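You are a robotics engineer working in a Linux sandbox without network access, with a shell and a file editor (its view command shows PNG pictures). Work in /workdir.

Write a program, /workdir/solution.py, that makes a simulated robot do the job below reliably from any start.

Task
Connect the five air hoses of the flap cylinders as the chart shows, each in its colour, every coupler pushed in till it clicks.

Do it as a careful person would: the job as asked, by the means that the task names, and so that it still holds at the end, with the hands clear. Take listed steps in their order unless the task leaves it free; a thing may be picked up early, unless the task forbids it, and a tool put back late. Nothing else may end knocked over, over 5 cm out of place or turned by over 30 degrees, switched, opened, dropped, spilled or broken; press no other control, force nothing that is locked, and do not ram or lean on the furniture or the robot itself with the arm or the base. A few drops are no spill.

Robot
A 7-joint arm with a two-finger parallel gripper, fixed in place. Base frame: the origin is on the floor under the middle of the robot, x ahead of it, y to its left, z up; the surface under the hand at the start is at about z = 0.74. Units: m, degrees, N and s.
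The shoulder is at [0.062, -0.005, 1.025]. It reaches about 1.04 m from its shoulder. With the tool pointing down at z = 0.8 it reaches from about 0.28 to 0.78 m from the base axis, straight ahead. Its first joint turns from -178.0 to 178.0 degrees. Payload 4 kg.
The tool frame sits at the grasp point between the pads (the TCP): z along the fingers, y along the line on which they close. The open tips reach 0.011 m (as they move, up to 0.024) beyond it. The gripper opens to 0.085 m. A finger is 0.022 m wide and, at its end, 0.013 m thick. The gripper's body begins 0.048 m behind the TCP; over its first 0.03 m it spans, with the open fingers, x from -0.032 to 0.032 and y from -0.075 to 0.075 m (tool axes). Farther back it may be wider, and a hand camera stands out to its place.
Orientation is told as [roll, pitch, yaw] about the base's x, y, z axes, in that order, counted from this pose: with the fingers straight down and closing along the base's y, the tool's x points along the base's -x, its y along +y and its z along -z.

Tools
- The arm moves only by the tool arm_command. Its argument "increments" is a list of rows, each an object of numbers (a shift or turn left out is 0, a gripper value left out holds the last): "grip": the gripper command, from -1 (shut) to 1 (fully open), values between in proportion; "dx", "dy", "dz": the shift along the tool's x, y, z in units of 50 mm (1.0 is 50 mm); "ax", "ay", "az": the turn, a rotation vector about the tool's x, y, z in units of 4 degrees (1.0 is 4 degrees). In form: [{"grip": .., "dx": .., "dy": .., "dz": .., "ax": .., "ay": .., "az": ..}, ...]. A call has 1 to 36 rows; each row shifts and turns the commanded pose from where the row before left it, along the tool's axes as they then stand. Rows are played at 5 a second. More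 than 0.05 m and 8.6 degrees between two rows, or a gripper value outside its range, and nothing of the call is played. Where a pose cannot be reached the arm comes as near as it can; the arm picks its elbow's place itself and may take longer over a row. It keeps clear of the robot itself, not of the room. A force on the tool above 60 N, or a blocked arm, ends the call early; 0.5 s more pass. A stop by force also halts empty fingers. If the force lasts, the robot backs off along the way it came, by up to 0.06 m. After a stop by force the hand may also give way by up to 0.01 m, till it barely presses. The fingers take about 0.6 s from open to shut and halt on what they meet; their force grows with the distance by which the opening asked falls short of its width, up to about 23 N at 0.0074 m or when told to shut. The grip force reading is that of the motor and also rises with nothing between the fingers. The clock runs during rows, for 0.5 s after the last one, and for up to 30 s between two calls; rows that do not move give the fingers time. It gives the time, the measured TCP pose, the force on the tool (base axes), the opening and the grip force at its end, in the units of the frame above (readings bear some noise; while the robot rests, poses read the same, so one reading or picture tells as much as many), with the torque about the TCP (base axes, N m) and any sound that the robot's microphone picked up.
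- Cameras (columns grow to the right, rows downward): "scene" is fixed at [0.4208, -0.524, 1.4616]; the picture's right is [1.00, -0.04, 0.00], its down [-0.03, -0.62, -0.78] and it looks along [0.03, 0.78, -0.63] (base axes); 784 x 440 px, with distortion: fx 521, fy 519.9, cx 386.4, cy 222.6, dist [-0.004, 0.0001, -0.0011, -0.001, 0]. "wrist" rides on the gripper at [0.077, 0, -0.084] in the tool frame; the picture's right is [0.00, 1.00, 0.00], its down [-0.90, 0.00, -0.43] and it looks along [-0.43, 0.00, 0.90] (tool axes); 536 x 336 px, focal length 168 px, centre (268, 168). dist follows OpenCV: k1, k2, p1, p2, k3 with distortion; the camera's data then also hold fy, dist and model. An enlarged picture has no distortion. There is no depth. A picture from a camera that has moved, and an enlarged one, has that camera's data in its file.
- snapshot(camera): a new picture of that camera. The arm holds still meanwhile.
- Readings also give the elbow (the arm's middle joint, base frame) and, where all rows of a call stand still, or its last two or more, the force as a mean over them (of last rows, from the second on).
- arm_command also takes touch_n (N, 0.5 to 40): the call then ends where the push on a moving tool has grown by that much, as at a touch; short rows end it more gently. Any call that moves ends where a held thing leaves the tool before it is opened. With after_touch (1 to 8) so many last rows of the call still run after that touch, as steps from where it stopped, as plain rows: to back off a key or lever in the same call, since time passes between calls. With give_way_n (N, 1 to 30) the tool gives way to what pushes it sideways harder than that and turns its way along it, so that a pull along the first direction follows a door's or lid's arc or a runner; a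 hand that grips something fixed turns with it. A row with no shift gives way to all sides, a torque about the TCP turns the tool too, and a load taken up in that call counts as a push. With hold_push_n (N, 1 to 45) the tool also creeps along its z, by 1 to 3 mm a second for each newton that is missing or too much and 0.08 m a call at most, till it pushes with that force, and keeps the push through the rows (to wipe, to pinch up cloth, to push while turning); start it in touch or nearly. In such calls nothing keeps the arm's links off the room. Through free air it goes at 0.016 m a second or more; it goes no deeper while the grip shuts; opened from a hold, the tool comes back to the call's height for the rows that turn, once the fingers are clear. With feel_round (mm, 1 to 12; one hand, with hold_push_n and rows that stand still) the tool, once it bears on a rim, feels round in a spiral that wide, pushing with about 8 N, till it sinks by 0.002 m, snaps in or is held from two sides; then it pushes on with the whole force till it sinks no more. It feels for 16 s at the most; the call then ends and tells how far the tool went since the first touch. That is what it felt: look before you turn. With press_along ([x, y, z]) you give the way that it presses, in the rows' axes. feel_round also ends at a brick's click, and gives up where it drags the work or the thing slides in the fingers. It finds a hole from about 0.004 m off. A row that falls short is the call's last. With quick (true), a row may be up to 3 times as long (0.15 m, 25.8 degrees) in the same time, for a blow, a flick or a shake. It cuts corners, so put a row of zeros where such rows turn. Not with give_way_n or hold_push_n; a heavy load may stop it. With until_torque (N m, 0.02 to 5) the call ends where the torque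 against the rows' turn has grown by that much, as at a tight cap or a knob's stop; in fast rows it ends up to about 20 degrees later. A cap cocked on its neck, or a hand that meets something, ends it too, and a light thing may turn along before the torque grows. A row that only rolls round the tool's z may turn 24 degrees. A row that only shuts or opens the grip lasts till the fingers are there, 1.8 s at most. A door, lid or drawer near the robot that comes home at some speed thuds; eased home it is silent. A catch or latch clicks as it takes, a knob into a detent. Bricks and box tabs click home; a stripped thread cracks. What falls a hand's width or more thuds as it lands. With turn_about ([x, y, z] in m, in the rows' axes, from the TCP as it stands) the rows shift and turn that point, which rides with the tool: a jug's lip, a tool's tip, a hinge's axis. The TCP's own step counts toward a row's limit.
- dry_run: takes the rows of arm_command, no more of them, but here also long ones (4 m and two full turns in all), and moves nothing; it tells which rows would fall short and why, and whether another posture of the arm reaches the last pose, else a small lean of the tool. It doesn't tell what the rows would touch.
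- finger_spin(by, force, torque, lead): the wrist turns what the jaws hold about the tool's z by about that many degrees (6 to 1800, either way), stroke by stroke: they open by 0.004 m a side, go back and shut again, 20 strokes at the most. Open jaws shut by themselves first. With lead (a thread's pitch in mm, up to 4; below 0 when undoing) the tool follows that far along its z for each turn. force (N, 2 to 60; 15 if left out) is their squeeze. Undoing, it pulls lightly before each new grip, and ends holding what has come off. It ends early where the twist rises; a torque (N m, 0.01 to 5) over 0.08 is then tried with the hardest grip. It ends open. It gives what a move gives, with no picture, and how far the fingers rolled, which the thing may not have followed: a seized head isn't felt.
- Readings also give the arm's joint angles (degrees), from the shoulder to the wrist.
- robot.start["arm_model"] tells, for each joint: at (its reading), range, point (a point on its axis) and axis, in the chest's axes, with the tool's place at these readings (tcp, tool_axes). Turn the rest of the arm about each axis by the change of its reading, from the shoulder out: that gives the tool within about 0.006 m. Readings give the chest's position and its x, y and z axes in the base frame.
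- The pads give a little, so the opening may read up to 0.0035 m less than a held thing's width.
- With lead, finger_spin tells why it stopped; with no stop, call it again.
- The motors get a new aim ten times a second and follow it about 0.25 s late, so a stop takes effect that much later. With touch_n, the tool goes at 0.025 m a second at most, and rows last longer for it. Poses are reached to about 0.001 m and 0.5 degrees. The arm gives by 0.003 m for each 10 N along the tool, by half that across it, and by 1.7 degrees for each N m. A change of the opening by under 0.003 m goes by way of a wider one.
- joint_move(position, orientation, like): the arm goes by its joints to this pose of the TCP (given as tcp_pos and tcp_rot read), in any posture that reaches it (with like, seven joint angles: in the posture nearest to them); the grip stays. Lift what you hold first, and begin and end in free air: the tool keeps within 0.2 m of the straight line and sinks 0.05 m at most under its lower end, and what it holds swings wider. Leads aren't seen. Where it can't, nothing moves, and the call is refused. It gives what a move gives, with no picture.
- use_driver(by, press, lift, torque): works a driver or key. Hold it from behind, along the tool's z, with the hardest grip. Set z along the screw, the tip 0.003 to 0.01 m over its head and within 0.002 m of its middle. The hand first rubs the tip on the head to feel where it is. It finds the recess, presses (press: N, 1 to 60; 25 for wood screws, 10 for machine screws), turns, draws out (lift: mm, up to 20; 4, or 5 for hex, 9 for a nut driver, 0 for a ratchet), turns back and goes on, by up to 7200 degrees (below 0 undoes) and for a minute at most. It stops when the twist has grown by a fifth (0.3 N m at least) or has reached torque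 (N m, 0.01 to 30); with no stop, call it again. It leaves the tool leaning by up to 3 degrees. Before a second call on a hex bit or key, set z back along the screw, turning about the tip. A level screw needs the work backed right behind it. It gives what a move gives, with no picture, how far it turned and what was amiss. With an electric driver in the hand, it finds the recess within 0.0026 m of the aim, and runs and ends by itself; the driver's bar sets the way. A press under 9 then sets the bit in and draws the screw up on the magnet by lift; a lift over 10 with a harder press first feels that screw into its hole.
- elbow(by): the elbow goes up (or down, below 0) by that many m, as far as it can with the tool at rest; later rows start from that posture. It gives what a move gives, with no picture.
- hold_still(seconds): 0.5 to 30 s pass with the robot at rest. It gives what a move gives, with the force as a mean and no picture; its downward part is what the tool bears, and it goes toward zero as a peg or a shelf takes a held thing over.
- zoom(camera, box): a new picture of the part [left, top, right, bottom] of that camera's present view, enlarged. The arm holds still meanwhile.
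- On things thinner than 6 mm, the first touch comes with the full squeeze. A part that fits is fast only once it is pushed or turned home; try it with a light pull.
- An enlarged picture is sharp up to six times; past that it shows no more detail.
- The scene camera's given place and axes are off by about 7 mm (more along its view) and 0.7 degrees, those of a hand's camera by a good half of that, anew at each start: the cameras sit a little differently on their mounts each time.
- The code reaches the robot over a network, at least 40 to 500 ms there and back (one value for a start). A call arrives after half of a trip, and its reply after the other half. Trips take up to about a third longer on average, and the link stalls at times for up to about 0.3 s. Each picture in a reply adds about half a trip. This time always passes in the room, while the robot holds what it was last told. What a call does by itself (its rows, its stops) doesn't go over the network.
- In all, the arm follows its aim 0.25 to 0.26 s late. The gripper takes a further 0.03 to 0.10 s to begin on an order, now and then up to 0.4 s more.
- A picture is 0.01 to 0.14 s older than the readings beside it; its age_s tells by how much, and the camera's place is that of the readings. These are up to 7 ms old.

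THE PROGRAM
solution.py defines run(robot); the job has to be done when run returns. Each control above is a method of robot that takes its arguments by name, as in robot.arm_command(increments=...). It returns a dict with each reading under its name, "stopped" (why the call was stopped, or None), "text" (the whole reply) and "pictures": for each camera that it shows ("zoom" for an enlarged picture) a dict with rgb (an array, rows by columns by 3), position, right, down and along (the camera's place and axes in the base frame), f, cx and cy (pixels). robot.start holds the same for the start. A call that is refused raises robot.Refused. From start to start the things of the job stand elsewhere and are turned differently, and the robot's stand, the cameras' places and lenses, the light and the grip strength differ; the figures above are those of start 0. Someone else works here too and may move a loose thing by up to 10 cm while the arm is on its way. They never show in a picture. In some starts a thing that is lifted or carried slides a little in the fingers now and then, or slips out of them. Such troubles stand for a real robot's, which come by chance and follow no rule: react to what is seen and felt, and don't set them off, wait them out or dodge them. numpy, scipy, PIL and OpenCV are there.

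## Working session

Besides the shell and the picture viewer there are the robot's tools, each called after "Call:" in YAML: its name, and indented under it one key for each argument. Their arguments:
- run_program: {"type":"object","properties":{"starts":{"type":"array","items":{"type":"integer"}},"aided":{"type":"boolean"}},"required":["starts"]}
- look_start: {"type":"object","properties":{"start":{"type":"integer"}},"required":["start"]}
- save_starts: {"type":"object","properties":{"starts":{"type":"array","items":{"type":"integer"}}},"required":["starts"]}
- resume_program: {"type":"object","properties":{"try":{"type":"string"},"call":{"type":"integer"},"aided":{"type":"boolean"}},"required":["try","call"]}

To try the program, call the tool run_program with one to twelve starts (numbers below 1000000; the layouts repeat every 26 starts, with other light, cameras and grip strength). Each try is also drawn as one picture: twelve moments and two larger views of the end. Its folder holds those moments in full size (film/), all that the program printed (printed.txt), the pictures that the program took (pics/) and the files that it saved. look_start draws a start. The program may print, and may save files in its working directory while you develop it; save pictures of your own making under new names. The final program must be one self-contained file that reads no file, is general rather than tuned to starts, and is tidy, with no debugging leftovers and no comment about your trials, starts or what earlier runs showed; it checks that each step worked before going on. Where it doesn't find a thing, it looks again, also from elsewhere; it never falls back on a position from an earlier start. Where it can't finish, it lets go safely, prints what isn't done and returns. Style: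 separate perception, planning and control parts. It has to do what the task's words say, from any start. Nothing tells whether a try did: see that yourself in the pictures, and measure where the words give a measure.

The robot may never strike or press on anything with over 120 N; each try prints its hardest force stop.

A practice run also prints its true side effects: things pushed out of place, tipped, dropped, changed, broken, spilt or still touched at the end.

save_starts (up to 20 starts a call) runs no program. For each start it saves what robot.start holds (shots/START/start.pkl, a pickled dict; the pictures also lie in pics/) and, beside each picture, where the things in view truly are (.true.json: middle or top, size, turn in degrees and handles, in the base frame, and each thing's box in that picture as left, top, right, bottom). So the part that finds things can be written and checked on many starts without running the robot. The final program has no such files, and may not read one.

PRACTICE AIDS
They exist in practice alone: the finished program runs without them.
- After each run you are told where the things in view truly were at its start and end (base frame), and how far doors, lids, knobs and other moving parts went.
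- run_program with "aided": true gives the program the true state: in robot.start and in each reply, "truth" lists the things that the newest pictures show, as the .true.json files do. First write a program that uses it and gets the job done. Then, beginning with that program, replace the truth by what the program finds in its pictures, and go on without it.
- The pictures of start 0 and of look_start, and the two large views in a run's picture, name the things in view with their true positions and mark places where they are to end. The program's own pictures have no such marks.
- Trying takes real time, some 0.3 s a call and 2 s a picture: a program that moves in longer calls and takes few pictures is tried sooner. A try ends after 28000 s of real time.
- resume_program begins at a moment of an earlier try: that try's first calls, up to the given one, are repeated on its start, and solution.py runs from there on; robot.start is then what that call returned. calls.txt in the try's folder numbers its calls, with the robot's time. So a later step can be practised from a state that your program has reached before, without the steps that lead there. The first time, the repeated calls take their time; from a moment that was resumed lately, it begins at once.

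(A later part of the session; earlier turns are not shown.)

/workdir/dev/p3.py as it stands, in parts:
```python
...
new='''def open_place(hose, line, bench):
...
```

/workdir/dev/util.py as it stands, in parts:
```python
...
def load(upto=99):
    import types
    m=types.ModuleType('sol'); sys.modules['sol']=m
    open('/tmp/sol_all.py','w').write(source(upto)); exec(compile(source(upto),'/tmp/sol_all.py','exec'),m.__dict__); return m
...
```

View /workdir/runs/030_start201/film.png

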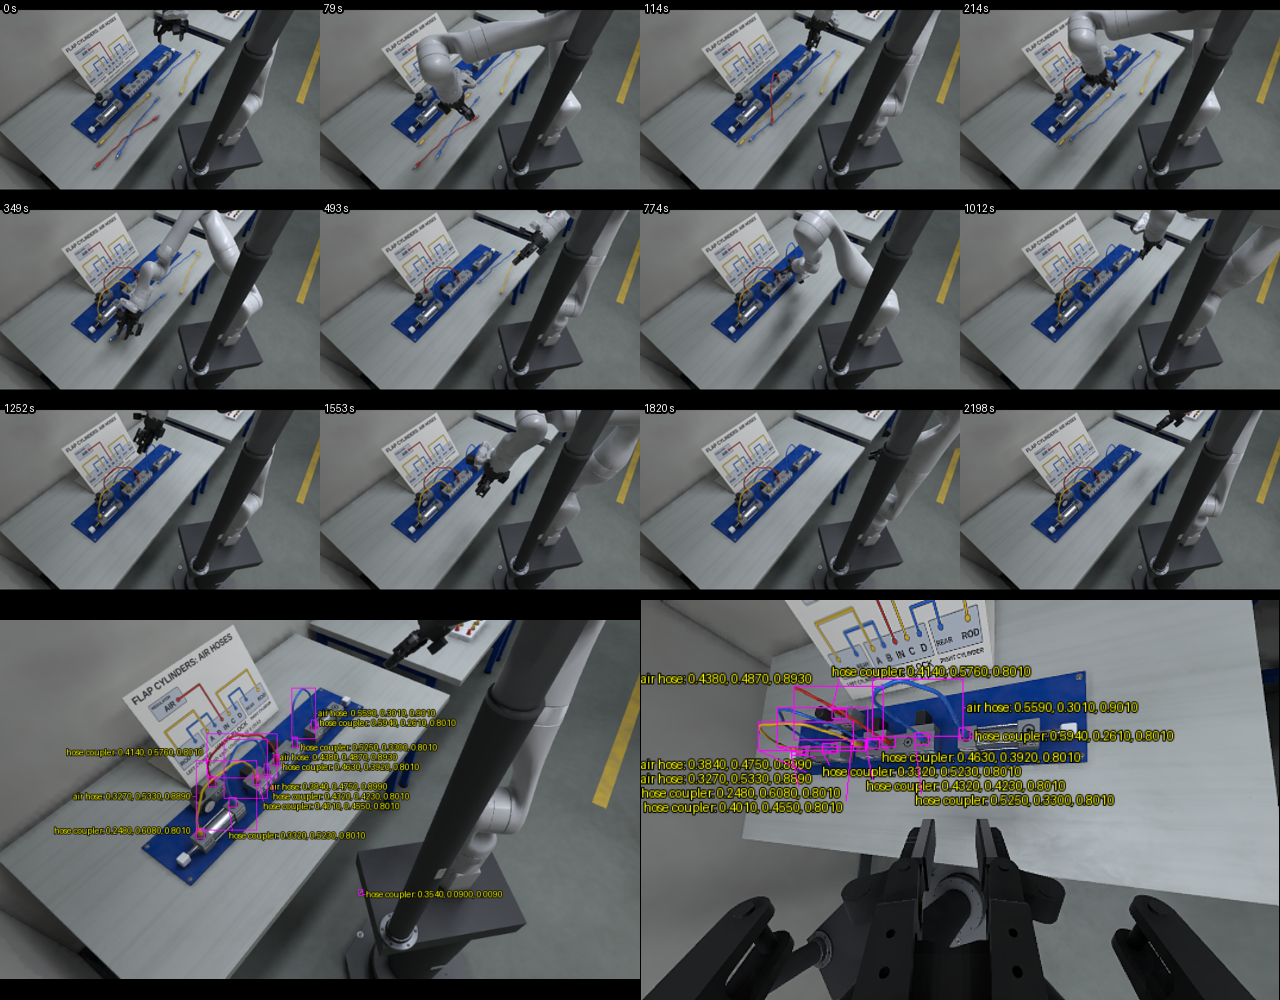

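```bash
cd /workdir && cp -r runs/030_start201 /workdir/dev/keep_201 2>/dev/null; sed -n 100,300p runs/030_start201/calls.txt | awk '{printf "%s:%s:%s ", $1,$2,substr($4,1,1)}'; echo; ls runs/030_start201/pics | grep png | head -110 | tr '\n' ' '; cat dev/src/65_scout.py
```

```text
100:257.7:j 101:258.0:z 102:263.9:j 103:264.2:z 104:268.4:j 105:268.6:z 106:278.7:j 107:278.9:d 108:280.0:a 109:282.9:a 110:283.2:z 111:285.2:a 112:285.4:z 113:287.4:a 114:289.3:a 115:290.4:a 116:291.5:a 117:292.8:a 118:295.0:a 119:295.2:z 120:295.6:d 121:299.4:a 122:299.6:z 123:301.3:a 124:302.4:a 125:304.9:a 126:307.5:a 127:309.0:a 128:312.3:a 129:319.3:j 130:319.6:z 131:326.3:j 132:326.5:z 133:331.0:j 134:331.2:z 135:343.6:j 136:343.8:d 137:345.0:a 138:348.5:a 139:348.7:z 140:350.8:a 141:351.0:z 142:352.9:a 143:354.8:a 144:355.9:a 145:357.0:a 146:358.2:a 147:359.3:a 148:361.6:a 149:361.8:z 150:363.2:d 151:368.5:a 152:368.8:z 153:370.5:a 154:371.6:a 155:372.7:a 156:375.2:a 157:378.0:a 158:379.5:a 159:383.2:a 160:387.2:j 161:387.4:z 162:391.3:j 163:391.6:z 164:398.5:j 165:398.8:z 166:402.9:j 167:403.2:z 168:406.7:j 169:406.9:z 170:412.9:j 171:413.1:z 172:419.5:j 173:419.8:z 174:425.6:j 175:425.8:z 176:430.0:j 177:430.3:z 178:441.3:j 179:441.5:d 180:442.6:a 181:445.5:a 182:445.8:z 183:447.8:a 184:448.1:z 185:449.9:a 186:451.8:a 187:452.9:a 188:454.2:a 189:456.4:a 190:456.7:z 191:457.8:d 192:462.9:a 193:463.2:z 194:464.9:a 195:466.0:a 196:467.1:a 197:469.6:a 198:472.2:a 199:473.7:a 200:477.5:a 201:485.7:j 202:485.9:z 203:492.6:j 204:492.9:z 205:497.4:j 206:497.6:z 207:504.2:j 208:504.4:z 209:507.7:j 210:507.9:z 211:511.5:j 212:511.9:z 213:519.1:j 214:525.8:j 215:529.8:j 216:530.0:z 217:534.5:j 218:534.8:z 219:541.7:j 220:541.9:z 221:545.7:j 222:545.9:z 223:556.4:j 224:556.6:d 225:557.8:a 226:561.5:a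 227:561.7:z 228:563.8:a 229:564.0:z 230:565.9:a 231:567.8:a 232:569.1:a 233:571.5:a 234:571.7:z 235:572.2:d 236:578.5:a 237:578.8:z 238:580.4:a 239:581.5:a 240:584.1:a 241:586.8:a 242:588.3:a 243:591.8:a 244:597.1:j 245:597.4:z 246:603.8:j 247:604.1:z 248:608.5:j 249:608.8:z 250:621.3:j 251:621.5:d 252:623.0:a 253:627.5:a 254:627.7:z 255:629.5:a 256:629.8:z 257:631.8:a 258:633.5:a 259:635.4:a 260:636.5:a 261:638.6:a 262:638.9:z 263:640.1:d 264:644.1:a 265:644.4:z 266:646.1:a 267:647.2:a 268:649.7:a 269:652.5:a 270:654.0:a 271:658.1:a 272:668.7:j 273:669.0:z 274:675.9:j 275:676.1:z 276:679.9:j 277:680.1:z 278:689.0:j 279:689.2:d 280:690.1:a 281:693.4:a 282:693.7:z 283:695.7:a 284:695.9:z 285:697.8:a 286:699.7:a 287:701.0:a 288:703.4:a 289:703.6:z 290:704.0:d 291:709.5:a 292:709.8:z 293:711.5:a 294:714.2:a 295:716.9:a 296:718.5:a 297:721.9:a 298:727.9:j 299:728.2:z 300:734.8:j 
000_scene.png 000_wrist.png 002_zoom.png 005_zoom.png 008_zoom.png 011_zoom.png 013_zoom.png 016_zoom.png 019_zoom.png 022_zoom.png 025_zoom.png 027_zoom.png 033_zoom.png 036_zoom.png 043_zoom.png 048_zoom.png 058_zoom.png 061_zoom.png 063_zoom.png 069_zoom.png 071_zoom.png 078_zoom.png 082_zoom.png 092_zoom.png 094_zoom.png 097_zoom.png 103_zoom.png 105_zoom.png 112_zoom.png 115_zoom.png 126_zoom.png 128_zoom.png 130_zoom.png 136_zoom.png 138_zoom.png 146_zoom.png 149_zoom.png 158_zoom.png 160_zoom.png 163_zoom.png 168_zoom.png 171_zoom.png 179_zoom.png 183_zoom.png 192_zoom.png 195_zoom.png 197_zoom.png 199_zoom.png 201_zoom.png 204_zoom.png 206_zoom.png 208_zoom.png 210_zoom.png 216_zoom.png 218_zoom.png 224_zoom.png 227_zoom.png 237_zoom.png 240_zoom.png 242_zoom.png 244_zoom.png 246_zoom.png 248_zoom.png 257_zoom.png 259_zoom.png 261_zoom.png 263_zoom.png 269_zoom.png 271_zoom.png 276_zoom.png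 279_zoom.png 288_zoom.png 290_zoom.png 292_zoom.png 298_zoom.png 300_zoom.png 306_zoom.png 309_zoom.png 318_zoom.png 320_zoom.png 322_zoom.png 328_zoom.png 330_zoom.png 335_zoom.png 338_zoom.png 345_zoom.png 348_zoom.png 350_zoom.png 355_zoom.png 357_zoom.png 363_zoom.png 366_zoom.png 377_zoom.png 379_zoom.png 381_zoom.png 384_zoom.png 386_zoom.png 388_zoom.png 393_zoom.png 395_zoom.png 397_zoom.png 399_zoom.png 402_zoom.png 404_zoom.png 406_zoom.png 408_zoom.png 410_zoom.png 412_zoom.png 414_zoom.png 417_zoom.png # ======================================================================================
# Control: looking about
# ======================================================================================

# For measuring the rig: where to look (u, v), with which yaw and at which slant.
RIG_LOOKS = ((-0.19, 0.03, -35, 35), (-0.19, 0.03, -90, 0), (0.0, 0.0, 180, 0),
             (0.2, 0.0, 90, 0), (0.2, 0.0, 10, 35), (0.0, 0.0, 45, 35))
# For reading the chart: the slant, the zoom and where to look next (u) if no line is seen.
CHART_LOOKS = (((45, 0), 1.6, -0.2), ((40, 10), 1.9, 0.3), ((52, -10), 1.4, 0.0), ((35, 0), 2.1, 0.0))
SURVEY_SLANTS = (((16, 20), (16, -20), (-16, 0)), ((30, 0), (0, -22), (0, 22)))


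def rough_rigs(arm):
    """Rough poses of the rig: from the first pictures, then from new ones with the arm elsewhere."""
    yield find_plate([View(arm.robot.start["pictures"]["scene"])], NOMINAL_BENCH_HEIGHT)
    for bearing in (40.0, 0.0, 75.0, -45.0):
        if arm.swing_to(raised_posture(bearing)):
            for camera in ("scene", "wrist"):
                yield find_plate([View(arm.call("snapshot", camera=camera)["pictures"][camera])], NOMINAL_BENCH_HEIGHT)


def find_rig(arm):
    """The rig, measured together with the wrist camera's mount and tint."""
    for rough in filter(None, rough_rigs(arm)):
        views = [view for u, v, yaw, slant in RIG_LOOKS for view in arm.views_of(
            rough, [u, v, 0.0], [(slant, 0)], 0.28, 2.0, yaw=yaw, lowest=0.96, above_axis=12.0)]
        rig, mount, sightings = measure_rig(views, rough) if len(views) > 2 else (None, None, 0)
        if sightings >= 15:
            arm.mount, arm.tint = mount, measure_tint(views)
            print(f"found the rig from {sightings} sightings of its ports")
            return rig
    raise Setback("the rig wasn't made out")


def find_links(arm, rig):
    """The links of the chart; where they aren't clear, it looks again at what it saw of them."""
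    u = 0.08
    for slant, zoom, elsewhere in CHART_LOOKS:
        for view in arm.views_of(rig, [u, 0.2, 0.09], [slant], 0.5, zoom):
            lines = chart_lines(view, rig)
            if links := links_of(lines, rig):
                print("the chart shows: " + "; ".join(map(str, links)))
                return links
            u = np.mean([rig.to_rig(ends)[:, 0] for _, ends in lines]) if lines else elsewhere
    raise Setback("the chart wasn't made out")


def survey(arm, bench, place, slants):
    """Looks at a part of the bench and renews what is known of the hoses. Gives those that it saw."""
    views = arm.views_of(bench.rig, [*place, -0.01], slants, 0.44, 1.7)
    found = [hose for colour in COLOURS for hose in find_hoses(views, bench, colour)] if len(views) > 1 else []
    bench.hoses = found + [hose for hose in bench.hoses
                           if np.mean(sum(view.shows(view.project(hose.line)) for view in views) >= 2) < 0.3]
    return found


def search(arm, bench, links):
    """The hose for each link that has one in sight. Looks again, also elsewhere, till one shows a loose coupler."""
    side, done = np.sign(links[0].middle), bench.done_ends(links[0])
    home = (0.4 * PORTS[done[0]][0] + 0.6 * links[0].middle, -0.08) if done else (0.21 * side, -0.12)
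    looks = [(home, 0), (home, 1), ((0.36 * side, -0.22), 0), ((-0.21 * side, -0.12), 0), ((0.1 * side, -0.05), 1)]
    picks = {}
    for count, (place, slants) in enumerate(looks):
        for hose in picks.values():
            place = bench.rig.to_rig(hose.line[[0, -1]]).mean(axis=0)[:2]
        found = survey(arm, bench, place, SURVEY_SLANTS[slants])
        picks = {link: hose for link in links if (hose := hose_for(link, found, bench, anywhere=count > 2))}
        if any(hose.loose or slants and len(hose.line) > 30 for hose in picks.values()):
            break
    return picks


def inspect(arm, bench):
    """Looks at the plugged ports, and counts those as open again whose coupler isn't home."""
    for u in (-0.17, 0.17):
        views = arm.views_of(bench.rig, [u, 0.0, 0.02], ((15, 0), (35, 20), (35, -20)), 0.42, 2.4)
        for port in unseated(views, bench, suspect=arm.pops > 0):
            print(f"the coupler in {port} has come out")
            del bench.plugged[port]
    arm.pops = 0
```

```bash
cd /workdir && python3 - <<'E'
from PIL import Image, ImageDraw
import json
d='runs/030_start201/pics/'
names=['158','160','163','168','171','179','183','192','195','197','199','201']
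W=Image.new('RGB',(536*3,336*4))
for i,n in enumerate(names):
    m=Image.open(d+n+'_zoom.png').resize((536,336)); ImageDraw.Draw(m).text((4,4),n,fill='red')
    W.paste(m,(536*(i%3),336*(i//3)))
    j=json.load(open(d+n+'_zoom.json')); print(n,{k:j[k] for k in j if k in('position','along','right')})
W.save('/tmp/m201.png')
E
ls runs/030_start201/film
```

```text
158 {'position': [0.1646, 0.3496, 1.2017], 'right': [0.9069, -0.4201, 0.0328], 'along': [0.0181, -0.0391, -0.9991]}
160 {'position': [0.3843, 0.1018, 1.1329], 'right': [0.7776, -0.2409, -0.5808], 'along': [-0.4623, 0.407, -0.7878]}
163 {'position': [0.4381, 0.4142, 1.1653], 'right': [0.774, -0.4248, -0.4695], 'along': [-0.5817, -0.1843, -0.7923]}
168 {'position': [0.1115, 0.4905, 0.968], 'right': [0.7576, 0.6527, -0.0007], 'along': [-0.2163, 0.25, -0.9438]}
171 {'position': [0.1624, 0.5402, 0.9162], 'right': [0.7624, 0.6472, -0.0053], 'along': [-0.222, 0.2538, -0.9414]}
179 {'position': [0.1587, 0.5439, 0.9855], 'right': [0.7726, 0.635, 0.0022], 'along': [-0.2135, 0.263, -0.9409]}
183 {'position': [0.2092, 0.5796, 0.8455], 'right': [0.4235, 0.9059, 0.0025], 'along': [0.8602, -0.4014, -0.3144]}
192 {'position': [0.4372, 0.3664, 1.1923], 'right': [0.6414, -0.65, -0.4076], 'along': [-0.4415, 0.1217, -0.889]}
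195 {'position': [0.2373, 0.3659, 1.189], 'right': [0.7107, -0.6997, -0.0737], 'along': [0.0361, 0.1409, -0.9894]}
197 {'position': [0.4366, 0.1362, 1.1218], 'right': [0.5814, -0.4308, -0.6902], 'along': [-0.4376, 0.5496, -0.7117]}
199 {'position': [0.5572, 0.2464, 1.2274], 'right': [0.71, -0.7042, -0.005], 'along': [-0.1636, -0.1581, -0.9738]}
201 {'position': [0.3615, 0.2471, 1.1661], 'right': [0.6274, -0.7013, 0.3384], 'along': [0.3221, -0.1619, -0.9327]}
00_0s.png
01_79s.png
02_114s.png
03_214s.png
04_349s.png
05_493s.png
06_774s.png
07_1012s.png
08_1252s.png
09_1553s.png
10_1820s.png
11_2198s.png
```

View /tmp/m201.png

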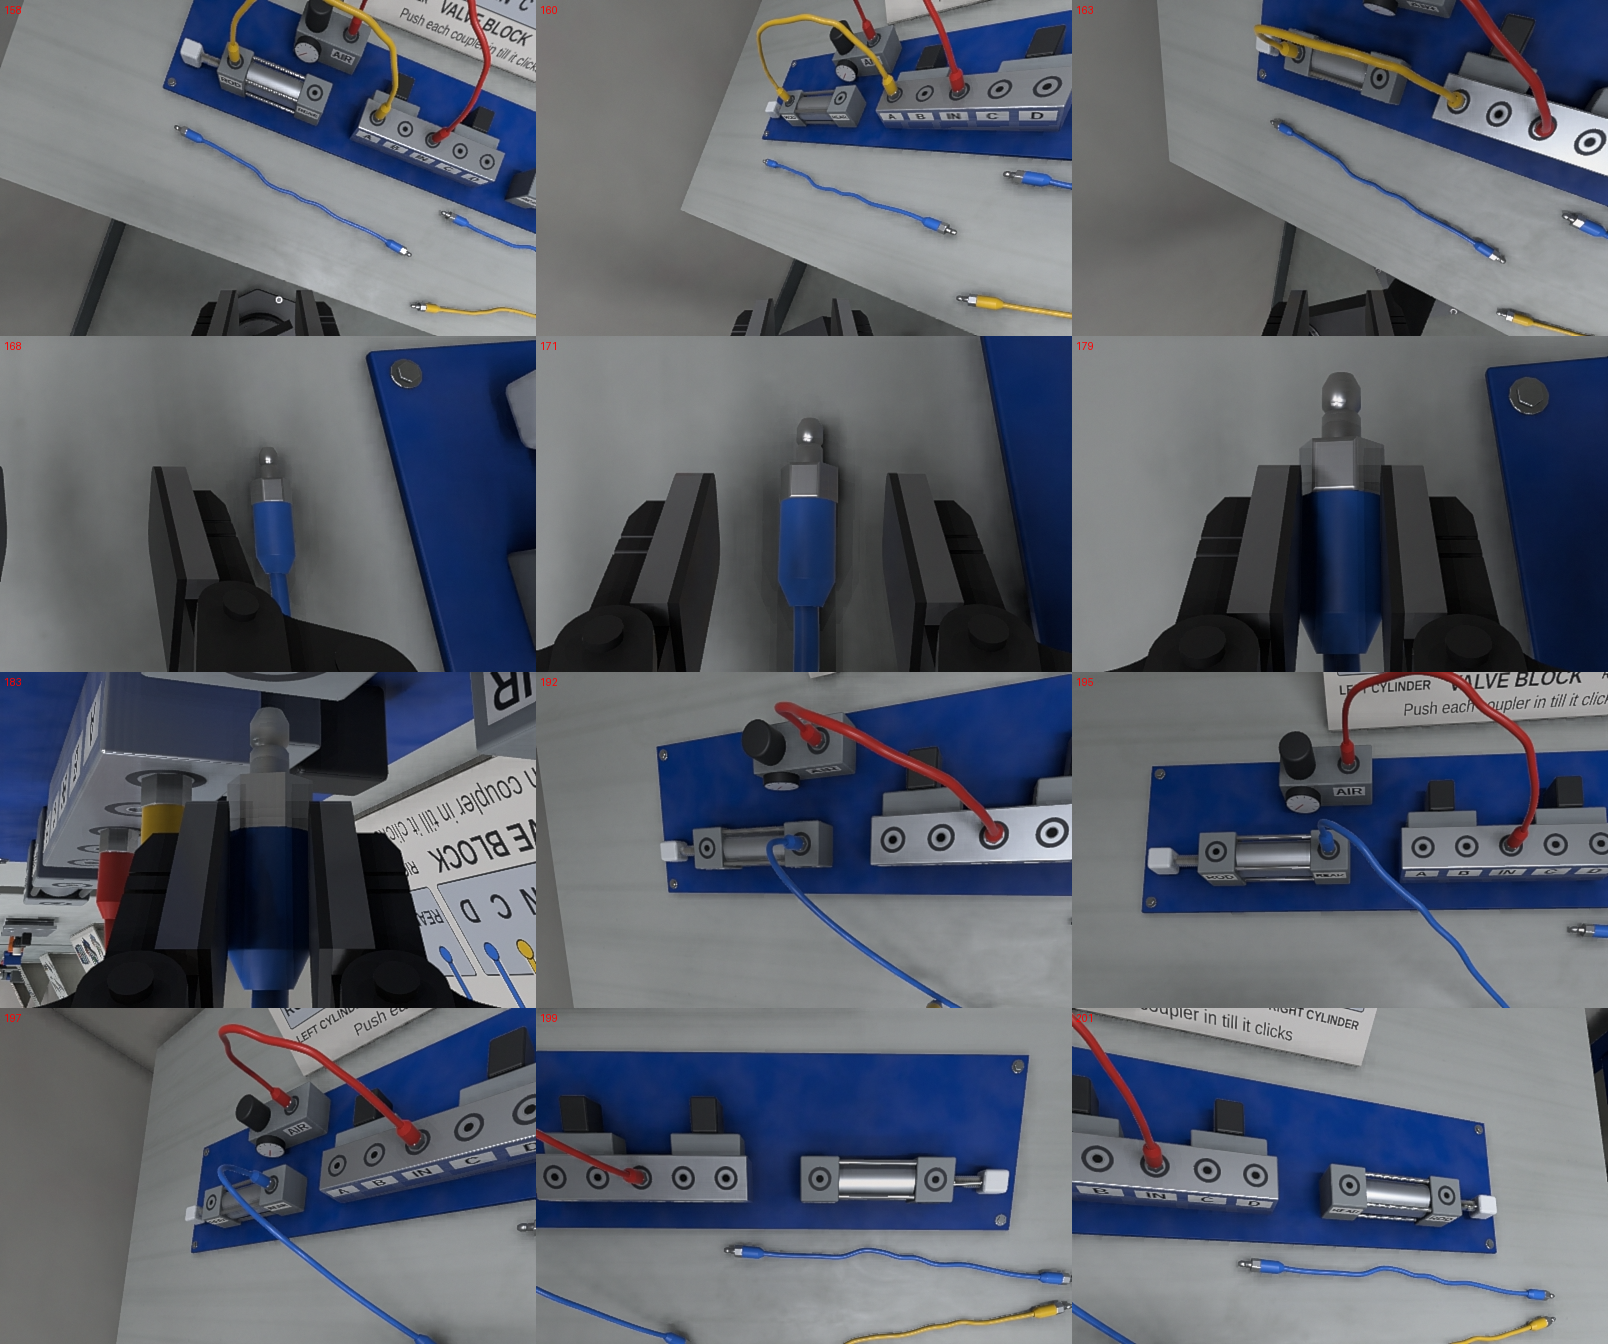

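```bash
cd /workdir && cat dev/src/40_room.py; grep -n "def crowding" -A6 dev/src/10_base.py;  grep -n "def ramp" -A4 dev/src/10_base.py; ls -d runs/*/log.txt | sed 's/runs.//; s/_start.*//' | uniq -c | tail -12; cat runs/02[2-9]_*/log.txt | grep -a "begin.*->" | sed -E 's/.*->(.*) hd (-?[0-9]+) .*/\1,\2/' | python3 -c "
import sys,collections
d=collections.defaultdict(list)
for l in sys.stdin:
    p,h=l.strip().split(','); d[p].append(int(h))
for p in d: print(p, sorted(collections.Counter(d[p]).items()))"
```

```text
# ======================================================================================
# Planning: room and reach
# ======================================================================================

@lru_cache
def hand_boxes(opening):
    """The hand as boxes in the tool frame; the first two are the fingers."""
    half = opening / 2
    pairs = [((-0.011, half, -0.013), (0.011, half + 0.013, PAD_END - 0.013 * (opening / FULL_OPENING) ** 4)),
             ((-0.0135, half, -0.036), (0.0135, half + 0.034, -0.018)),
             ((-0.0195, 0.004, -0.08), (0.0195, half + 0.012, -0.022)),
             ((-0.0135, 0.03, -0.051), (0.0135, 0.048 + 0.65 * half, -0.034)),
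             ((-0.0135, 0.03, -0.088), (0.0135, 0.066 + 0.2 * half, -0.051))]
    mirrored = [box for low, high in pairs
                for box in ((low, high), ((low[0], -high[1], low[2]), (high[0], -low[1], high[2])))]
    return np.array([*mirrored,
                     ((-0.032, -0.04, -0.075), (0.032, 0.04, -0.048)),      # palm
                     ((-0.0375, -0.0375, -0.14), (0.0375, 0.0375, -0.07)),  # body
                     ((-0.045, -0.045, -0.33), (0.045, 0.045, -0.14)),      # wrist
                     ((-0.06, -0.02, -0.125), (-0.036, 0.02, -0.085)),      # plug box
                     ((0.036, -0.014, -0.12), (0.095, 0.014, -0.083)),      # camera
                     ((0.035, -0.045, -0.17), (0.075, 0.045, -0.135))])     # vision module


@lru_cache
def hand_points(opening):
    """Points on the fingers, and points on the rest of the hand."""
    def surface(low, high):
        spacing = 0.012 if high[2] > -0.04 else 0.02 if high[2] > -0.14 else 0.045
        grid = np.array(list(product(*(np.linspace(a, b, int((b - a) / spacing) + 2) for a, b in zip(low, high)))))
        return grid[np.any((grid == low) | (grid == high), axis=1)]

    parts = [surface(*box) for box in hand_boxes(opening)]
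    return np.vstack(parts[:2]), np.vstack(parts[2:])


@dataclass
class Room:
    """The gaps that a pose leaves: fingers and the rest of the hand, to fixed and to loose things."""
    fingers_fixed: float
    hand_fixed: float
    fingers_loose: float
    hand_loose: float

    @property
    def fixed(self):
        return min(self.fingers_fixed, self.hand_fixed)

    @property
    def loose(self):
        return min(self.fingers_loose, self.hand_loose)


class Obstacles:
    """The rig with its plugged couplers, which the hand must miss, and the hoses, which it should."""

    def __init__(self, bench, without=None):
        along = np.linspace(CONE_BACK + 0.005, TIP - 0.005, 8)
        hoses = [hose for hose in bench.hoses if hose is not without]
        self.rig = bench.rig
        self.seats = np.array([self.rig.seated(port, None).at(along) for port in bench.plugged]).reshape(-1, 3)
        lines = [np.vstack([hose.line, (hose.line[1:] + hose.line[:-1]) / 2]) for hose in hoses]
        couplers = [coupler.at(along) for hose in hoses for coupler in hose.loose if coupler is not without]
        self.loose = np.vstack([np.zeros((0, 3)), *lines, *couplers])
        self.radii = np.repeat([HOSE_RADIUS, SLEEVE_RADIUS], [sum(map(len, lines)), sum(map(len, couplers))])

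    def room(self, pose, opening, held=None):
        opening = round(opening, 3)
        fingers, hand = hand_points(opening)
        if held is not None:
            fingers = np.vstack([fingers, held.at(np.array([0.0, NUT_FACE, TIP + NIPPLE_RADIUS]))])
        near = distance(self.loose, pose.to_base([0.0, 0.0, -0.1])) < 0.2
        fixed, loose = [], []
        for points, boxes in ((fingers, hand_boxes(opening)[:2]), (hand, hand_boxes(opening)[2:])):
            points = pose.to_base(points)
            low = points[points[:, 2] < points[:, 2].min() + 0.09]
            fixed.append(min(self.rig.clearance(low).min(), self.rig.chart_clearance(points).min(),
                             box_distance(pose.to_tool(self.seats), boxes).min(initial=1.0) - SLEEVE_RADIUS))
            loose.append((box_distance(pose.to_tool(self.loose[near]), boxes) - self.radii[near]).min(initial=1.0))
        return Room(*fixed, *loose)


def crowding(gap, wanted):
    """Nothing where a gap is as wide as wanted, 1 where it is closed."""
    return np.maximum(1.0 - gap / wanted, 0.0) ** 2


def bearing_of(pose):
    return azimuth_of(pose.wrist() - SHOULDER)


def winding_of(pose, near=180.0):
    """The tool's yaw against the arm's plane; the last joint's range ends at about 0 and 360."""
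    return near + wrapped(pose.yaw_and_swing()[0] - bearing_of(pose) - near)


def overwound(winding):
    return max(abs(winding - 180.0) - 160.0, 0.0) / 40.0


def mast_gap(*points):
    """The level distance of the mast from the line through the points."""
    return distance(np.linspace(points[:-1], points[1:], 12)[..., :2], MAST).min()


def strain(pose):
    """How near the arm is to its limits at a pose: 0 with room to spare, 1 or more out of reach."""
    to_wrist = pose.wrist() - SHOULDER
    span, way = np.linalg.norm(to_wrist), unit(to_wrist)
    along = (UPPER_ARM ** 2 - FOREARM ** 2 + span ** 2) / (2 * span)
    elbow = along * way + np.sqrt(max(UPPER_ARM ** 2 - along ** 2, 0.0)) * unit(UP - way * way[2])
    bend = angle_between(to_wrist - elbow, pose.axes[:, 2])
    return max((0.34 - span) / 0.045, (span - 0.67) / 0.055, (bend - 100.0) / 17.0,
               (0.14 - distance(pose.wrist()[:2], MAST)) / 0.04, 0.0)


def clear_of_shoulder(pose):
    """The pose, raised and moved outward where the wrist would come too near the shoulder."""
    to_wrist = pose.wrist() - SHOULDER
    way = unit(unit(to_wrist) * [1, 1, 0] + UP)
    lacking = 0.315 ** 2 - to_wrist @ to_wrist
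    return pose if lacking <= 0 else pose.shifted(way * (np.sqrt((to_wrist @ way) ** 2 + lacking) - to_wrist @ way))


106:def ramp(x, zero, one):
107-    """Rises from 0 where x is at the first value to 1 where it is at the second."""
108-    return np.clip((x - zero) / (one - zero), 0.0, 1.0)
109-
110-
      2 012
     12 013
     12 014
     12 018
     12 019
      2 020
     10 021
     12 022
      8 023
      1 026
      2 028
      4 029
IN [(30, 1), (40, 7), (50, 17), (60, 3), (70, 1), (80, 1)]
AIR [(-10, 27), (0, 2)]
left ROD [(-80, 2), (-70, 2), (-60, 4), (-50, 11), (-40, 6), (-30, 2), (-20, 6), (0, 1)]
A [(-20, 1), (10, 12), (20, 7), (30, 13)]
B [(10, 14), (20, 17), (30, 2)]
left REAR [(-60, 2), (-40, 6), (-30, 4), (-20, 13), (-10, 5), (0, 1)]
right REAR [(10, 2), (20, 11), (30, 7), (40, 8), (50, 2), (60, 1)]
D [(-30, 11), (-20, 5), (-10, 11), (0, 3), (10, 2)]
C [(-20, 7), (-10, 14), (0, 6), (10, 1)]
right ROD [(-90, 1), (-50, 1), (10, 2), (20, 11), (30, 8), (40, 6)]
```

```bash
cd /workdir && sed -n 75,286p dev/src/10_base.py; sed -n 262,345p dev/src/30_coupler.py
```

```text
# ======================================================================================
# Geometry
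# ======================================================================================

def unit(v):
    v = np.asarray(v, float)
    return v / np.maximum(np.linalg.norm(v, axis=-1, keepdims=True), 1e-12)


def turn(rotation_vector):
    """The matrix of a rotation vector in degrees."""
    return Rotation.from_rotvec(rotation_vector, degrees=True).as_matrix()


def level(azimuth):
    return np.array([np.cos(np.radians(azimuth)), np.sin(np.radians(azimuth)), 0.0])


def azimuth_of(v):
    return float(np.degrees(np.arctan2(v[1], v[0])))


def angle_between(a, b):
    return float(np.degrees(np.arccos(np.clip(unit(a) @ unit(b), -1.0, 1.0))))


def wrapped(angle):
    return (angle + 180.0) % 360.0 - 180.0


def ramp(x, zero, one):
    """Rises from 0 where x is at the first value to 1 where it is at the second."""
    return np.clip((x - zero) / (one - zero), 0.0, 1.0)


def dot(a, b):
    return np.sum(a * b, axis=-1)


def distance(a, b):
    return np.linalg.norm(np.subtract(a, b), axis=-1)


def box_distance(points, boxes):
    """The distance of points from the nearest of boxes (low corner, high corner); below zero inside."""
    flat, boxes = np.float32(points.reshape(-1, 3).T.copy()), np.float32(boxes)[..., None]
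    x, y, z = (np.maximum(boxes[:, 0, k] - flat[k], flat[k] - boxes[:, 1, k]) for k in range(3))
    outside = np.sqrt(np.maximum(x, 0) ** 2 + np.maximum(y, 0) ** 2 + np.maximum(z, 0) ** 2)
    return (outside + np.minimum(np.maximum(np.maximum(x, y), z), 0)).min(axis=0).reshape(points.shape[:-1])


def turn_onto(a, b):
    """The least rotation that takes direction a to direction b."""
    return turn(unit(np.cross(a, b)) * angle_between(a, b))


def across(axis):
    """Two unit vectors at right angles to an axis (or to each of an array of axes)."""
    axis = np.asarray(axis, float)
    helper = np.where(np.abs(axis[..., 2:]) < 0.9, UP, np.array([1.0, 0.0, 0.0]))
    first = unit(np.cross(axis, helper))
    return first, np.cross(axis, first)


def spread_directions(count):
    """Unit vectors spread evenly over the sphere."""
    k = np.arange(count) + 0.5
    z, phi = 1 - 2 * k / count, np.pi * (1 + 5 ** 0.5) * k
    return np.column_stack([np.sqrt(1 - z * z) * np.cos(phi), np.sqrt(1 - z * z) * np.sin(phi), z])


@dataclass
class Pose:
    """A pose of the tool: the place of the TCP and the tool's axes as columns."""
    place: np.ndarray
    axes: np.ndarray

    @classmethod
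    def read(cls, reply):
        rotation = Rotation.from_euler("xyz", reply["tcp_rot"], degrees=True).as_matrix()
        return cls(np.array(reply["tcp_pos"], float), rotation @ TOOL_DOWN)

    @classmethod
    def compose(cls, place, yaw, swing):
        """The tool turned by yaw about the vertical, then swung by a level rotation vector."""
        return cls(np.asarray(place, float), turn(swing) @ turn(yaw * UP) @ TOOL_DOWN)

    def yaw_and_swing(self):
        fingers = self.axes[:, 2]
        swing = unit(np.cross(-UP, fingers)) * angle_between(-UP, fingers)
        return azimuth_of(-(turn(-swing) @ self.axes[:, 0])), swing

    def shifted(self, shift):
        return Pose(self.place + shift, self.axes)

    def to_base(self, points):
        return self.place + np.asarray(points) @ self.axes.T

    def to_tool(self, points):
        return (np.asarray(points) - self.place) @ self.axes

    def turned(self, yaw):
        return Pose(self.place, turn(yaw * UP) @ self.axes)

    def wrist(self):
        return self.place - WRIST_BEHIND_TCP * self.axes[:, 2]


@dataclass
class Rig:
    """Where the plate with the ports stands, and each port's measured offset from the drawing."""
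    origin: np.ndarray
    yaw: float
    offsets: dict = field(default_factory=dict)

    def __post_init__(self):
        self.axes = turn(self.yaw * UP)
        self.right, self.back = self.axes[:, 0], self.axes[:, 1]

    def to_base(self, points):
        return self.origin + np.asarray(points, float) @ self.axes.T

    def to_rig(self, points):
        return (np.asarray(points) - self.origin) @ self.axes

    def port(self, name):
        return self.to_base([*PORTS[name], 0.0]) + self.offsets.get(name, 0.0)

    def seated(self, name, colour):
        """A coupler as it sits in a port."""
        return Coupler(colour, self.port(name) + SEATED_HEIGHT * UP, -UP)

    def clearance(self, points):
        """The distance of points from the bench and the rig; below zero inside them."""
        local = self.to_rig(points)
        return np.minimum(box_distance(local, RIG_BOXES), local[..., 2] - BENCH_Z)

    def chart_clearance(self, points):
        """The distance of points from the strip behind the plate in which the chart stands."""
        local = self.to_rig(points)
        height = local[..., 2] - BENCH_Z
        return np.maximum(CHART_FOOT + CHART_LEAN * height - local[..., 1], height - 0.27)


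@dataclass(eq=False)
class Coupler:
    """A coupler by its middle and the direction in which its tip points."""
    colour: str
    middle: np.ndarray
    axis: np.ndarray

    def at(self, along):
        return self.middle + np.multiply.outer(along, self.axis)

    @property
    def sleeve(self):
        """The middle of its coloured sleeve."""
        return self.at((SLEEVE_FRONT + SLEEVE_BACK) / 2)

    def in_base(self, pose):
        return Coupler(self.colour, pose.to_base(self.middle), pose.axes @ self.axis)

    def in_tool(self, pose):
        return Coupler(self.colour, pose.to_tool(self.middle), self.axis @ pose.axes)


@dataclass(eq=False)
class Hose:
    """What is seen of a hose: its line (from a port, if it has one), its loose couplers and its ports."""
    colour: str
    line: np.ndarray
    loose: list
    ports: list

    @property
    def whole(self):
        return len(self.loose) + len(self.ports) == 2

    @property
    def traced(self):
        """Whether the line runs from end to end."""
        return self.whole or TRACE_STEP * len(self.line) > HOSE_LENGTH - 0.02


@dataclass(frozen=True)
class Link:
    """A line of the chart."""
    colour: str
    ports: tuple

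    def __str__(self):
        return f"{self.colour} hose from {self.ports[0]} to {self.ports[1]}"

    @property
    def middle(self):
        """Where it is along the row of ports."""
        return (PORTS[self.ports[0]][0] + PORTS[self.ports[1]][0]) / 2


@dataclass
class Bench:
    """What is known: the rig, the colour of the coupler in each port, the hoses, and where grasps failed."""
    rig: Rig
    plugged: dict = field(default_factory=dict)
    hoses: list = field(default_factory=list)
    mishaps: list = field(default_factory=list)

    def done_ends(self, link):
        return [port for port in link.ports if port in self.plugged]


def trace_hose(views, coupler, rig):
    """The line of the hose from a coupler on, a hose's length long, and how clearly each point is seen."""
    step, beam = TRACE_STEP, 250
    bends = np.array([(0.0, 0.0)] + [(np.tan(np.radians(bend)) * np.cos(side), np.tan(np.radians(bend)) * np.sin(side))
                                     for bend, count in ((6, 6), (13, 10), (22, 12))
                                     for side in np.arange(count) * 2 * np.pi / count])
    bend_cost = 3.0 * dot(bends, bends)
    lines, headings, totals = coupler.at(CONE_BACK)[None, None], -coupler.axis[None], np.zeros(1)
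    for _ in range(round(HOSE_LENGTH / step)):
        first, second = across(headings)
        onward = unit(headings[:, None] + bends[:, :1] * first[:, None] + bends[:, 1:] * second[:, None])
        points = lines[:, -1, None] + step * onward
        gain = np.nan_to_num(hose_evidence(views, coupler.colour, points), nan=0.45).mean(axis=0)
        sunk = ramp(rig.clearance(points), 0.002, -0.004) * (rig.to_rig(points)[..., 1] > BENCH_FRONT)
        scores = (totals[:, None] + gain - sunk - bend_cost).ravel()
        points, onward = points.reshape(-1, 3), onward.reshape(-1, 3)
        order = np.argsort(-scores)[:8 * beam]
        cells = np.hstack([points[order] / 0.002, onward[order] / 0.25]).round().astype(int) @ 1009 ** np.arange(6)
        kept = order[np.sort(np.unique(cells, return_index=True)[1])[:beam]]
        lines = np.concatenate([lines[kept // len(bends)], points[kept, None]], axis=1)
        headings, totals = onward[kept], scores[kept]
    return lines[0], agreed(hose_evidence(views, coupler.colour, lines[0]))


def seen_part(line, evidence):
    """The line up to where it is lost from sight for long."""
    lost = np.flatnonzero(ndimage.uniform_filter1d(evidence.clip(0), 7, mode="nearest") < 0.4)
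    return line[:max(lost[0] - 1, 2)] if len(lost) else line


def coupler_at_end(views, colour, line):
    """The coupler in which a hose's line ends, or None. One that is seen end on shows only this way."""
    axis = unit(line[-1] - line[-3])
    guess = Coupler(colour, line[-1] - CONE_BACK * axis, axis)
    views = [view for view in views if view.shows(view.project(guess.middle), 8)]
    if len(views) < 2:
        return None
    coupler = fit_coupler(views, guess, (0.006, 0.004, 0.003, 0.002, 0.002, 0.0015))
    shares = sorted(sleeve_share(view, coupler) for view in views)
    return coupler if shares[-2] > 0.85 and likeness_of(views, coupler) > 0.38 else None


def pair_up(views, ends, couplers, rig):
    """Follows the hose from each of the ends. Gives the lines by their first coupler, and which couplers are joined."""
    lines, partners = {}, {}
    for end in ends:
        if end in partners:
            continue
        line, evidence = trace_hose(views, end, rig)
        lines[end] = seen_part(line, evidence)
        gaps = {other: distance(line[-6:], other.at(CONE_BACK)).min() for other in couplers
                if other is not end and other not in partners and (line[-4] - line[-7]) @ other.axis > 0}
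        partner = min(gaps, key=gaps.get, default=None)
        if partner and gaps[partner] < 0.018 and evidence.clip(0).mean() > 0.55:
            partners[end], partners[partner] = partner, end
            lines[end] = line[:len(line) - 5 + distance(line[-6:], partner.at(CONE_BACK)).argmin()]
            lines.pop(partner, None)
    return lines, partners


def find_hoses(views, bench, colour):
    """The hoses of one colour that the views show."""
    rig, hoses = bench.rig, []
    seats = {rig.seated(port, colour): port for port in bench.plugged if bench.plugged[port] == colour}
    stalks = [seat.at(np.linspace(-0.05, 0.0, 6)) for seat in seats]
    loose = [settled(coupler, rig, 0.004) for coupler in find_couplers(views, colour, rig)
             if all(distance(coupler.sleeve, stalk).min() > 0.015 for stalk in stalks)]
    in_view = [seat for seat in seats if sum(view.shows(view.project(seat.middle)) for view in views) >= 2]
    lines, partners = pair_up(views, [*in_view, *loose], [*seats, *loose], rig)
    joined = [line for end, line in lines.items() if end in partners]
    for end, line in lines.items():
        if end not in partners and any(distance(other, end.sleeve).min() <= 0.012 for other in joined):
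            continue
        both = [end, partners[end]] if end in partners else [end]
        ports = [seats[coupler] for coupler in both if coupler in seats]
        hose = Hose(colour, line[::-1] if ports and end not in seats else line,
                    [coupler for coupler in both if coupler not in seats], ports)
        if hose.traced and not hose.whole and (last := coupler_at_end(views, colour, line)):
            if all(distance(last.sleeve, other.sleeve) > 0.015 for other in [*seats, *loose]):
                hose.loose.append(last)
        hoses.append(hose)
    return hoses
```

```bash
cd /workdir && cat dev/sv.py; ls dev; sed -n 1,75p dev/src/20_view.py; cat runs/030_start201/pics/158_zoom.json; ls shots 2>/dev/null | head -3
```

```text
# sv.py run call [npics] : draws a survey
from util import *
S=load(); run,n=sys.argv[1],int(sys.argv[2]); k=int(sys.argv[3]) if len(sys.argv)>3 else 3
b=runbench(S,run,n); vs=runviews(S,run,range(b.pic-k,b.pic))
mont([draw(S,v,[c for h in b.hoses for c in h.loose],[h.line for h in b.hoses]) for v in vs],2 if k!=3 else 3,'/tmp/a.png',float(sys.argv[4]) if len(sys.argv)>4 else 1)
a.png
b.png
base.py
build.sh
c.png
cal0.pkl
cal4.pkl
collect.py
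exp1.py
final_candidate_1.py
final_candidate_2.py
keep_201
lg.sh
mont.py
p1.py
p2.py
p3.py
p4.py
p5.py
p6.py
pat.py
pk.py
probe.py
sabotage.py
sabotage2.py
sabotage3.py
sm.sh
src
src_013
src_019
src_023
src_candidate_1
sv.py
t1.py
t10.py
t11.py
t12.py
t13.py
t14.py
t15.py
t16.py
t17.py
t18.py
t19.py
t2.py
t20.py
t21.py
t22.py
t23.py
t3.py
t30.py
t31.py
t32.py
t33.py
t34.py
t35.py
t36.py
t37.py
t38.py
t39.py
t4.py
t40.py
t41.py
t42.py
t43.py
t44.py
t45.py
t46.py
t47.py
t48.py
t49.py
t5.py
t50.py
t51.py
t52.py
t53.py
t54.py
t6.py
t7.py
t8.py
t9.py
tail.py
util.py
# ======================================================================================
# Perception: pictures
# ======================================================================================

@dataclass
class Tint:
    """How a camera shows grey, and the hue in which it shows the blue plate."""
    white: np.ndarray
    plate_hue: float = 0.14


class View:
    """A picture with its camera; mount is that camera's error (shift, then rotation vector)."""

    def __init__(self, picture, mount=None, tint=None):
        self.picture = picture
        self.rgb = np.asarray(picture["rgb"], np.float32)
        self.grey = self.rgb.mean(axis=2)
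        self.height, self.width = self.grey.shape
        self.tint = tint or Tint(white_of(self.rgb))
        self.focal = np.array([picture["f"], picture.get("fy", picture["f"])], float)
        self.centre = np.array([picture["cx"], picture["cy"]], float) - 0.5
        self.distortion = picture.get("dist")
        left, _, right = np.linalg.svd(np.column_stack([picture[k] for k in ("right", "down", "along")]))
        self.given = np.array(picture["position"], float), left @ right
        self.remount(np.zeros(6) if mount is None else mount)

    def remount(self, mount):
        place, axes = self.given
        self.place, self.axes = place + axes @ mount[:3], axes @ turn(mount[3:])

    def tool(self):
        """The tool's pose when a picture of the wrist camera was taken."""
        place, axes = self.given
        tool_axes = axes @ CAMERA_AXES.T
        return Pose(place - tool_axes @ CAMERA_PLACE, tool_axes)

    def depth(self, points):
        return (points - self.place) @ self.axes[:, 2]

    def project(self, points):
        local = (np.asarray(points) - self.place) @ self.axes
        flat = local[..., :2] / np.maximum(local[..., 2:], 1e-3)
        if self.distortion is not None:
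            k1, k2, p1, p2, k3 = self.distortion
            x, y = np.clip(flat[..., 0], -1.5, 1.5), np.clip(flat[..., 1], -1.5, 1.5)
            r2 = x * x + y * y
            gain = 1 + r2 * (k1 + r2 * (k2 + r2 * k3))
            flat = np.stack([x * gain + 2 * p1 * x * y + p2 * (r2 + 2 * x * x),
                             y * gain + p1 * (r2 + 2 * y * y) + 2 * p2 * x * y], axis=-1)
        return flat * self.focal + self.centre

    def rays(self, pixels):
        flat = (np.asarray(pixels, float) - self.centre) / self.focal
        return unit(np.concatenate([flat, np.ones_like(flat[..., :1])], axis=-1) @ self.axes.T)

    def shows(self, pixels, margin=0.0):
        x, y = pixels[..., 0], pixels[..., 1]
        return (x >= margin) & (x <= self.width - 1 - margin) & (y >= margin) & (y <= self.height - 1 - margin)

    def pixel_size(self, points):
        return self.depth(points) / self.focal[0]

    @cached_property
    def light(self):
        """The red, green and blue light, as shares of that of a grey surface."""
        white = np.float32(self.tint.white)
        shares = np.minimum(self.rgb / white, 255 / white.max())
        return np.moveaxis(cv2.GaussianBlur(shares ** 2.2, (0, 0), 0.6), -1, 0)

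    @cached_property
    def blue_hue(self):
        red, green, blue = self.light
        return (green - red) / np.maximum(blue - red, 1e-3)

{"position": [0.1646, 0.3496, 1.2017], "right": [0.9069, -0.4201, 0.0328], "down": [-0.421, -0.9066, 0.0279], "along": [0.0181, -0.0391, -0.9991], "f": 285.3, "cx": 273.1, "cy": 263.0, "age_s": 0.044}0
1
10
```

```bash
cd /workdir/dev && cat util.py; cat t54.py | head -40; sed -n 1,77p src/45_joints.py
```

```text
import glob,json,pickle,sys,os,cv2,numpy as np
sys.path.insert(0,'/workdir/dev')
from mont import mont
def source(upto=99):
    return ''.join(open(f).read() for f in sorted(glob.glob('/workdir/dev/src/*.py')) if int(os.path.basename(f)[:2])<=upto)
def load(upto=99):
    import types
    m=types.ModuleType('sol'); sys.modules['sol']=m
    open('/tmp/sol_all.py','w').write(source(upto)); exec(compile(source(upto),'/tmp/sol_all.py','exec'),m.__dict__); return m
def picture(png):
    d=json.load(open(png[:-4]+'.json')); d={k:(np.array(v) if isinstance(v,list) else v) for k,v in d.items()}
    d['rgb']=cv2.imread(png)[...,::-1].copy(); return d

BGR={'red':(0,0,255),'blue':(255,128,0),'yellow':(0,220,255)}
def draw(S,v,couplers=(),lines=(),scale=1,gamma=0.8):
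    im=(255*(v.rgb[...,::-1]/255.)**gamma).astype(np.uint8).copy()
    if scale!=1: im=cv2.resize(im,None,fx=scale,fy=scale,interpolation=cv2.INTER_CUBIC)
    P=lambda x:((v.project(x)+0.5)*scale-0.5)
    I=lambda p:tuple(int(round(k*16)) for k in np.clip(p,-2000,4000))
    for c in couplers:
        if v.depth(c.middle)<0.03: continue
        for p in P(S.coloured_outline(v,c)[0]): cv2.circle(im,I(p),12,(0,255,0),-1,cv2.LINE_AA,4)
        cv2.line(im,I(P(c.middle)),I(P(c.at(S.TIP))),(255,0,255),1,cv2.LINE_AA,4)
    for l in lines:
        for p,d in zip(P(l),v.depth(l)):
            if d>0.03: cv2.circle(im,I(p),16,(255,255,255),-1,cv2.LINE_AA,4)
    return im
def runcal(S,run):
    c=pickle.load(open(f'/workdir/runs/{run}/cal.pkl','rb')); return S.Rig(*c['rig']),c['mount'],S.Tint(*c['tint'])
def runbench(S,run,n):
    rig,mount,tint=runcal(S,run); d=pickle.load(open(f'/workdir/runs/{run}/bench_{n}.pkl','rb'))
    hs=[S.Hose(c,l,[S.Coupler(c,m,a) for m,a in lo],p) for c,l,lo,p in d['hoses']]
    b=S.Bench(rig,d['plugged'],hs,d['mishaps']); b.pic=d['pic']; return b
def runviews(S,run,idx):
    rig,mount,tint=runcal(S,run); fs=sorted(glob.glob(f'/workdir/runs/{run}/pics/*_zoom.png'),key=lambda f:int(os.path.basename(f).split('_')[0]))
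    return [S.View(picture(fs[i]),mount,tint) for i in idx]
def linkage(S,st): return S.Linkage(pickle.load(open(f'/workdir/shots/{st%26}/start.pkl','rb')))
from util import *
import types
from multiprocessing import Pool
cv2.setNumThreads(1)
def loadfrom(d,name):
    m=types.ModuleType(name); sys.modules[name]=m
    exec(compile(''.join(open(f).read() for f in sorted(glob.glob(d+'/*.py'))),name,'exec'),m.__dict__); return m
A,B=loadfrom('/tmp/src_before','old'),loadfrom('/workdir/dev/src','new')
def work(job):
    run,n=job; out=[]
    for S in (A,B):
        b=runbench(S,run,n); vs=runviews(S,run,range(b.pic-3,b.pic))
        hs=S.find_hoses(vs,b) if S is A else [h for c in S.COLOURS for h in S.find_hoses(vs,b,c)]
        sh=[round(p.cost,4) for h in hs[:2] if len(h.ports)<2 and len(h.line)>30 for p in S.shiftings(h,b)]
        out.append(str([(h.colour,h.ports,len(h.line),h.line[-1].round(4),[c.middle.round(4) for c in h.loose]) for h in hs])+str(sh)+str(S.unseated(vs,b,True)))
    return out[0]==out[1]
if __name__=='__main__':
    jobs=[(run,n) for run in ('023_start59','023_start26') for n in sorted(int(f.split('_')[-1][:-4]) for f in glob.glob(f'/workdir/runs/{run}/bench_*'))[::3]]
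    with Pool(2) as p: print(p.map(work,jobs))
def raised_posture(bearing, roll=0.0):
    """The joints for the hand pointing down from high up."""
    return np.array([bearing, 10.0, 0.0, 85.0, 0.0, 80.0, roll])


class Linkage:
    """The arm's joints, and where they put the tool."""

    def __init__(self, start):
        model = start["arm_model"]
        chest = Pose(np.array(start["chest position"]), np.array(start["chest axes"]).T)
        self.at, self.limits = np.array(model["at"]), np.array(model["range"]).T
        self.points, self.axes = chest.to_base(model["point"]), unit(model["axis"] @ chest.axes.T)
        self.tool = Pose.read(start)

    def chain(self, joints):
        """The tool's pose, and a point on each joint's axis with that axis."""
        link, points, axes = Pose(np.zeros(3), np.eye(3)), [], []
        for point, axis, rotation in zip(self.points, self.axes, turn(self.axes * (joints - self.at)[:, None])):
            points.append(link.to_base(point))
            axes.append(link.axes @ axis)
            link = Pose(link.to_base(point - rotation @ point), link.axes @ rotation)
        return Pose(link.to_base(self.tool.place), link.axes @ self.tool.axes), points, axes

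    def place(self, joints):
        """The tool's pose, and its shift and spin for a radian of each joint."""
        pose, points, axes = self.chain(joints)
        return pose, np.vstack([np.cross(axes, pose.place - points).T, np.transpose(axes)])

    def reach(self, joints, goal, free=1.0):
        """The joints after the least motion of the free ones to a pose, or None."""
        for _ in range(20):
            pose, rates = self.place(joints)
            error = np.concatenate([goal.place - pose.place, Rotation.from_matrix(goal.axes @ pose.axes.T).as_rotvec()])
            if np.linalg.norm(error) < 0.002:
                return joints
            rates = rates * free
            step = np.degrees(rates.T @ np.linalg.solve(rates @ rates.T + 1e-4 * np.eye(6), error))
            joints = joints + step / max(np.abs(step).max() / 25.0, 1.0)
        return None

    def posture(self, pose, swivel=0.0):
        """The joints for a pose with the elbow up, or swivelled by so much; None where it is out of reach."""
        seed = np.array([bearing_of(pose), 20.0, swivel, 90.0, 0.0, 70.0, winding_of(pose) - 180.0])
        joints = self.reach(seed, pose, np.arange(7) != 2)
        if joints is None or self.awkwardness(wrapped(joints)[None]) == np.inf:
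            return None
        shoulder, elbow, wrist = self.chain(joints)[1][1::2]
        joints_clear = min(distance([elbow[:2], wrist[:2]], MAST)) > 0.105
        return wrapped(joints) if joints_clear and mast_gap(shoulder, elbow, wrist, pose.place) > 0.07 else None

    def awkwardness(self, track):
        """How near a row of postures comes to the joints' ends and the mast, and how fast it swings the joints."""
        margins = np.minimum(track - self.limits[0], self.limits[1] - track).min(axis=0)
        if margins.min() < 2.0:
            return np.inf
        fastest = np.abs(np.diff(track, axis=0)).max(initial=0.0)
        sideways = np.abs(track[:, 2]).max()
        gap = min(mast_gap(*points[1::2], pose.place) for pose, points, _ in map(self.chain, track[::2]))
        return (3 * crowding(margins, np.array([25, 20, 25, 8, 30, 12, 30])).sum()
                + (fastest / 35.0) ** 2 + (sideways / 110.0) ** 4 + 1.5 * crowding(gap - 0.055, 0.045))

    def rehearse(self, poses):
        """The best posture from which to go through the poses, with its awkwardness."""
        options = [(np.inf, None)]
        for swivel in (0.0, 35.0, -35.0):
            track = [self.posture(poses[0], swivel)]
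            for pose in poses[1:]:
                if track[-1] is not None:
                    track.append(self.reach(track[-1], pose))
            if track[-1] is not None:
                options.append((self.awkwardness(np.array(track)) + abs(swivel) / 350.0, track[0]))
            if options[-1][0] < 0.3:
                break
        return min(options, key=lambda option: option[0])
```

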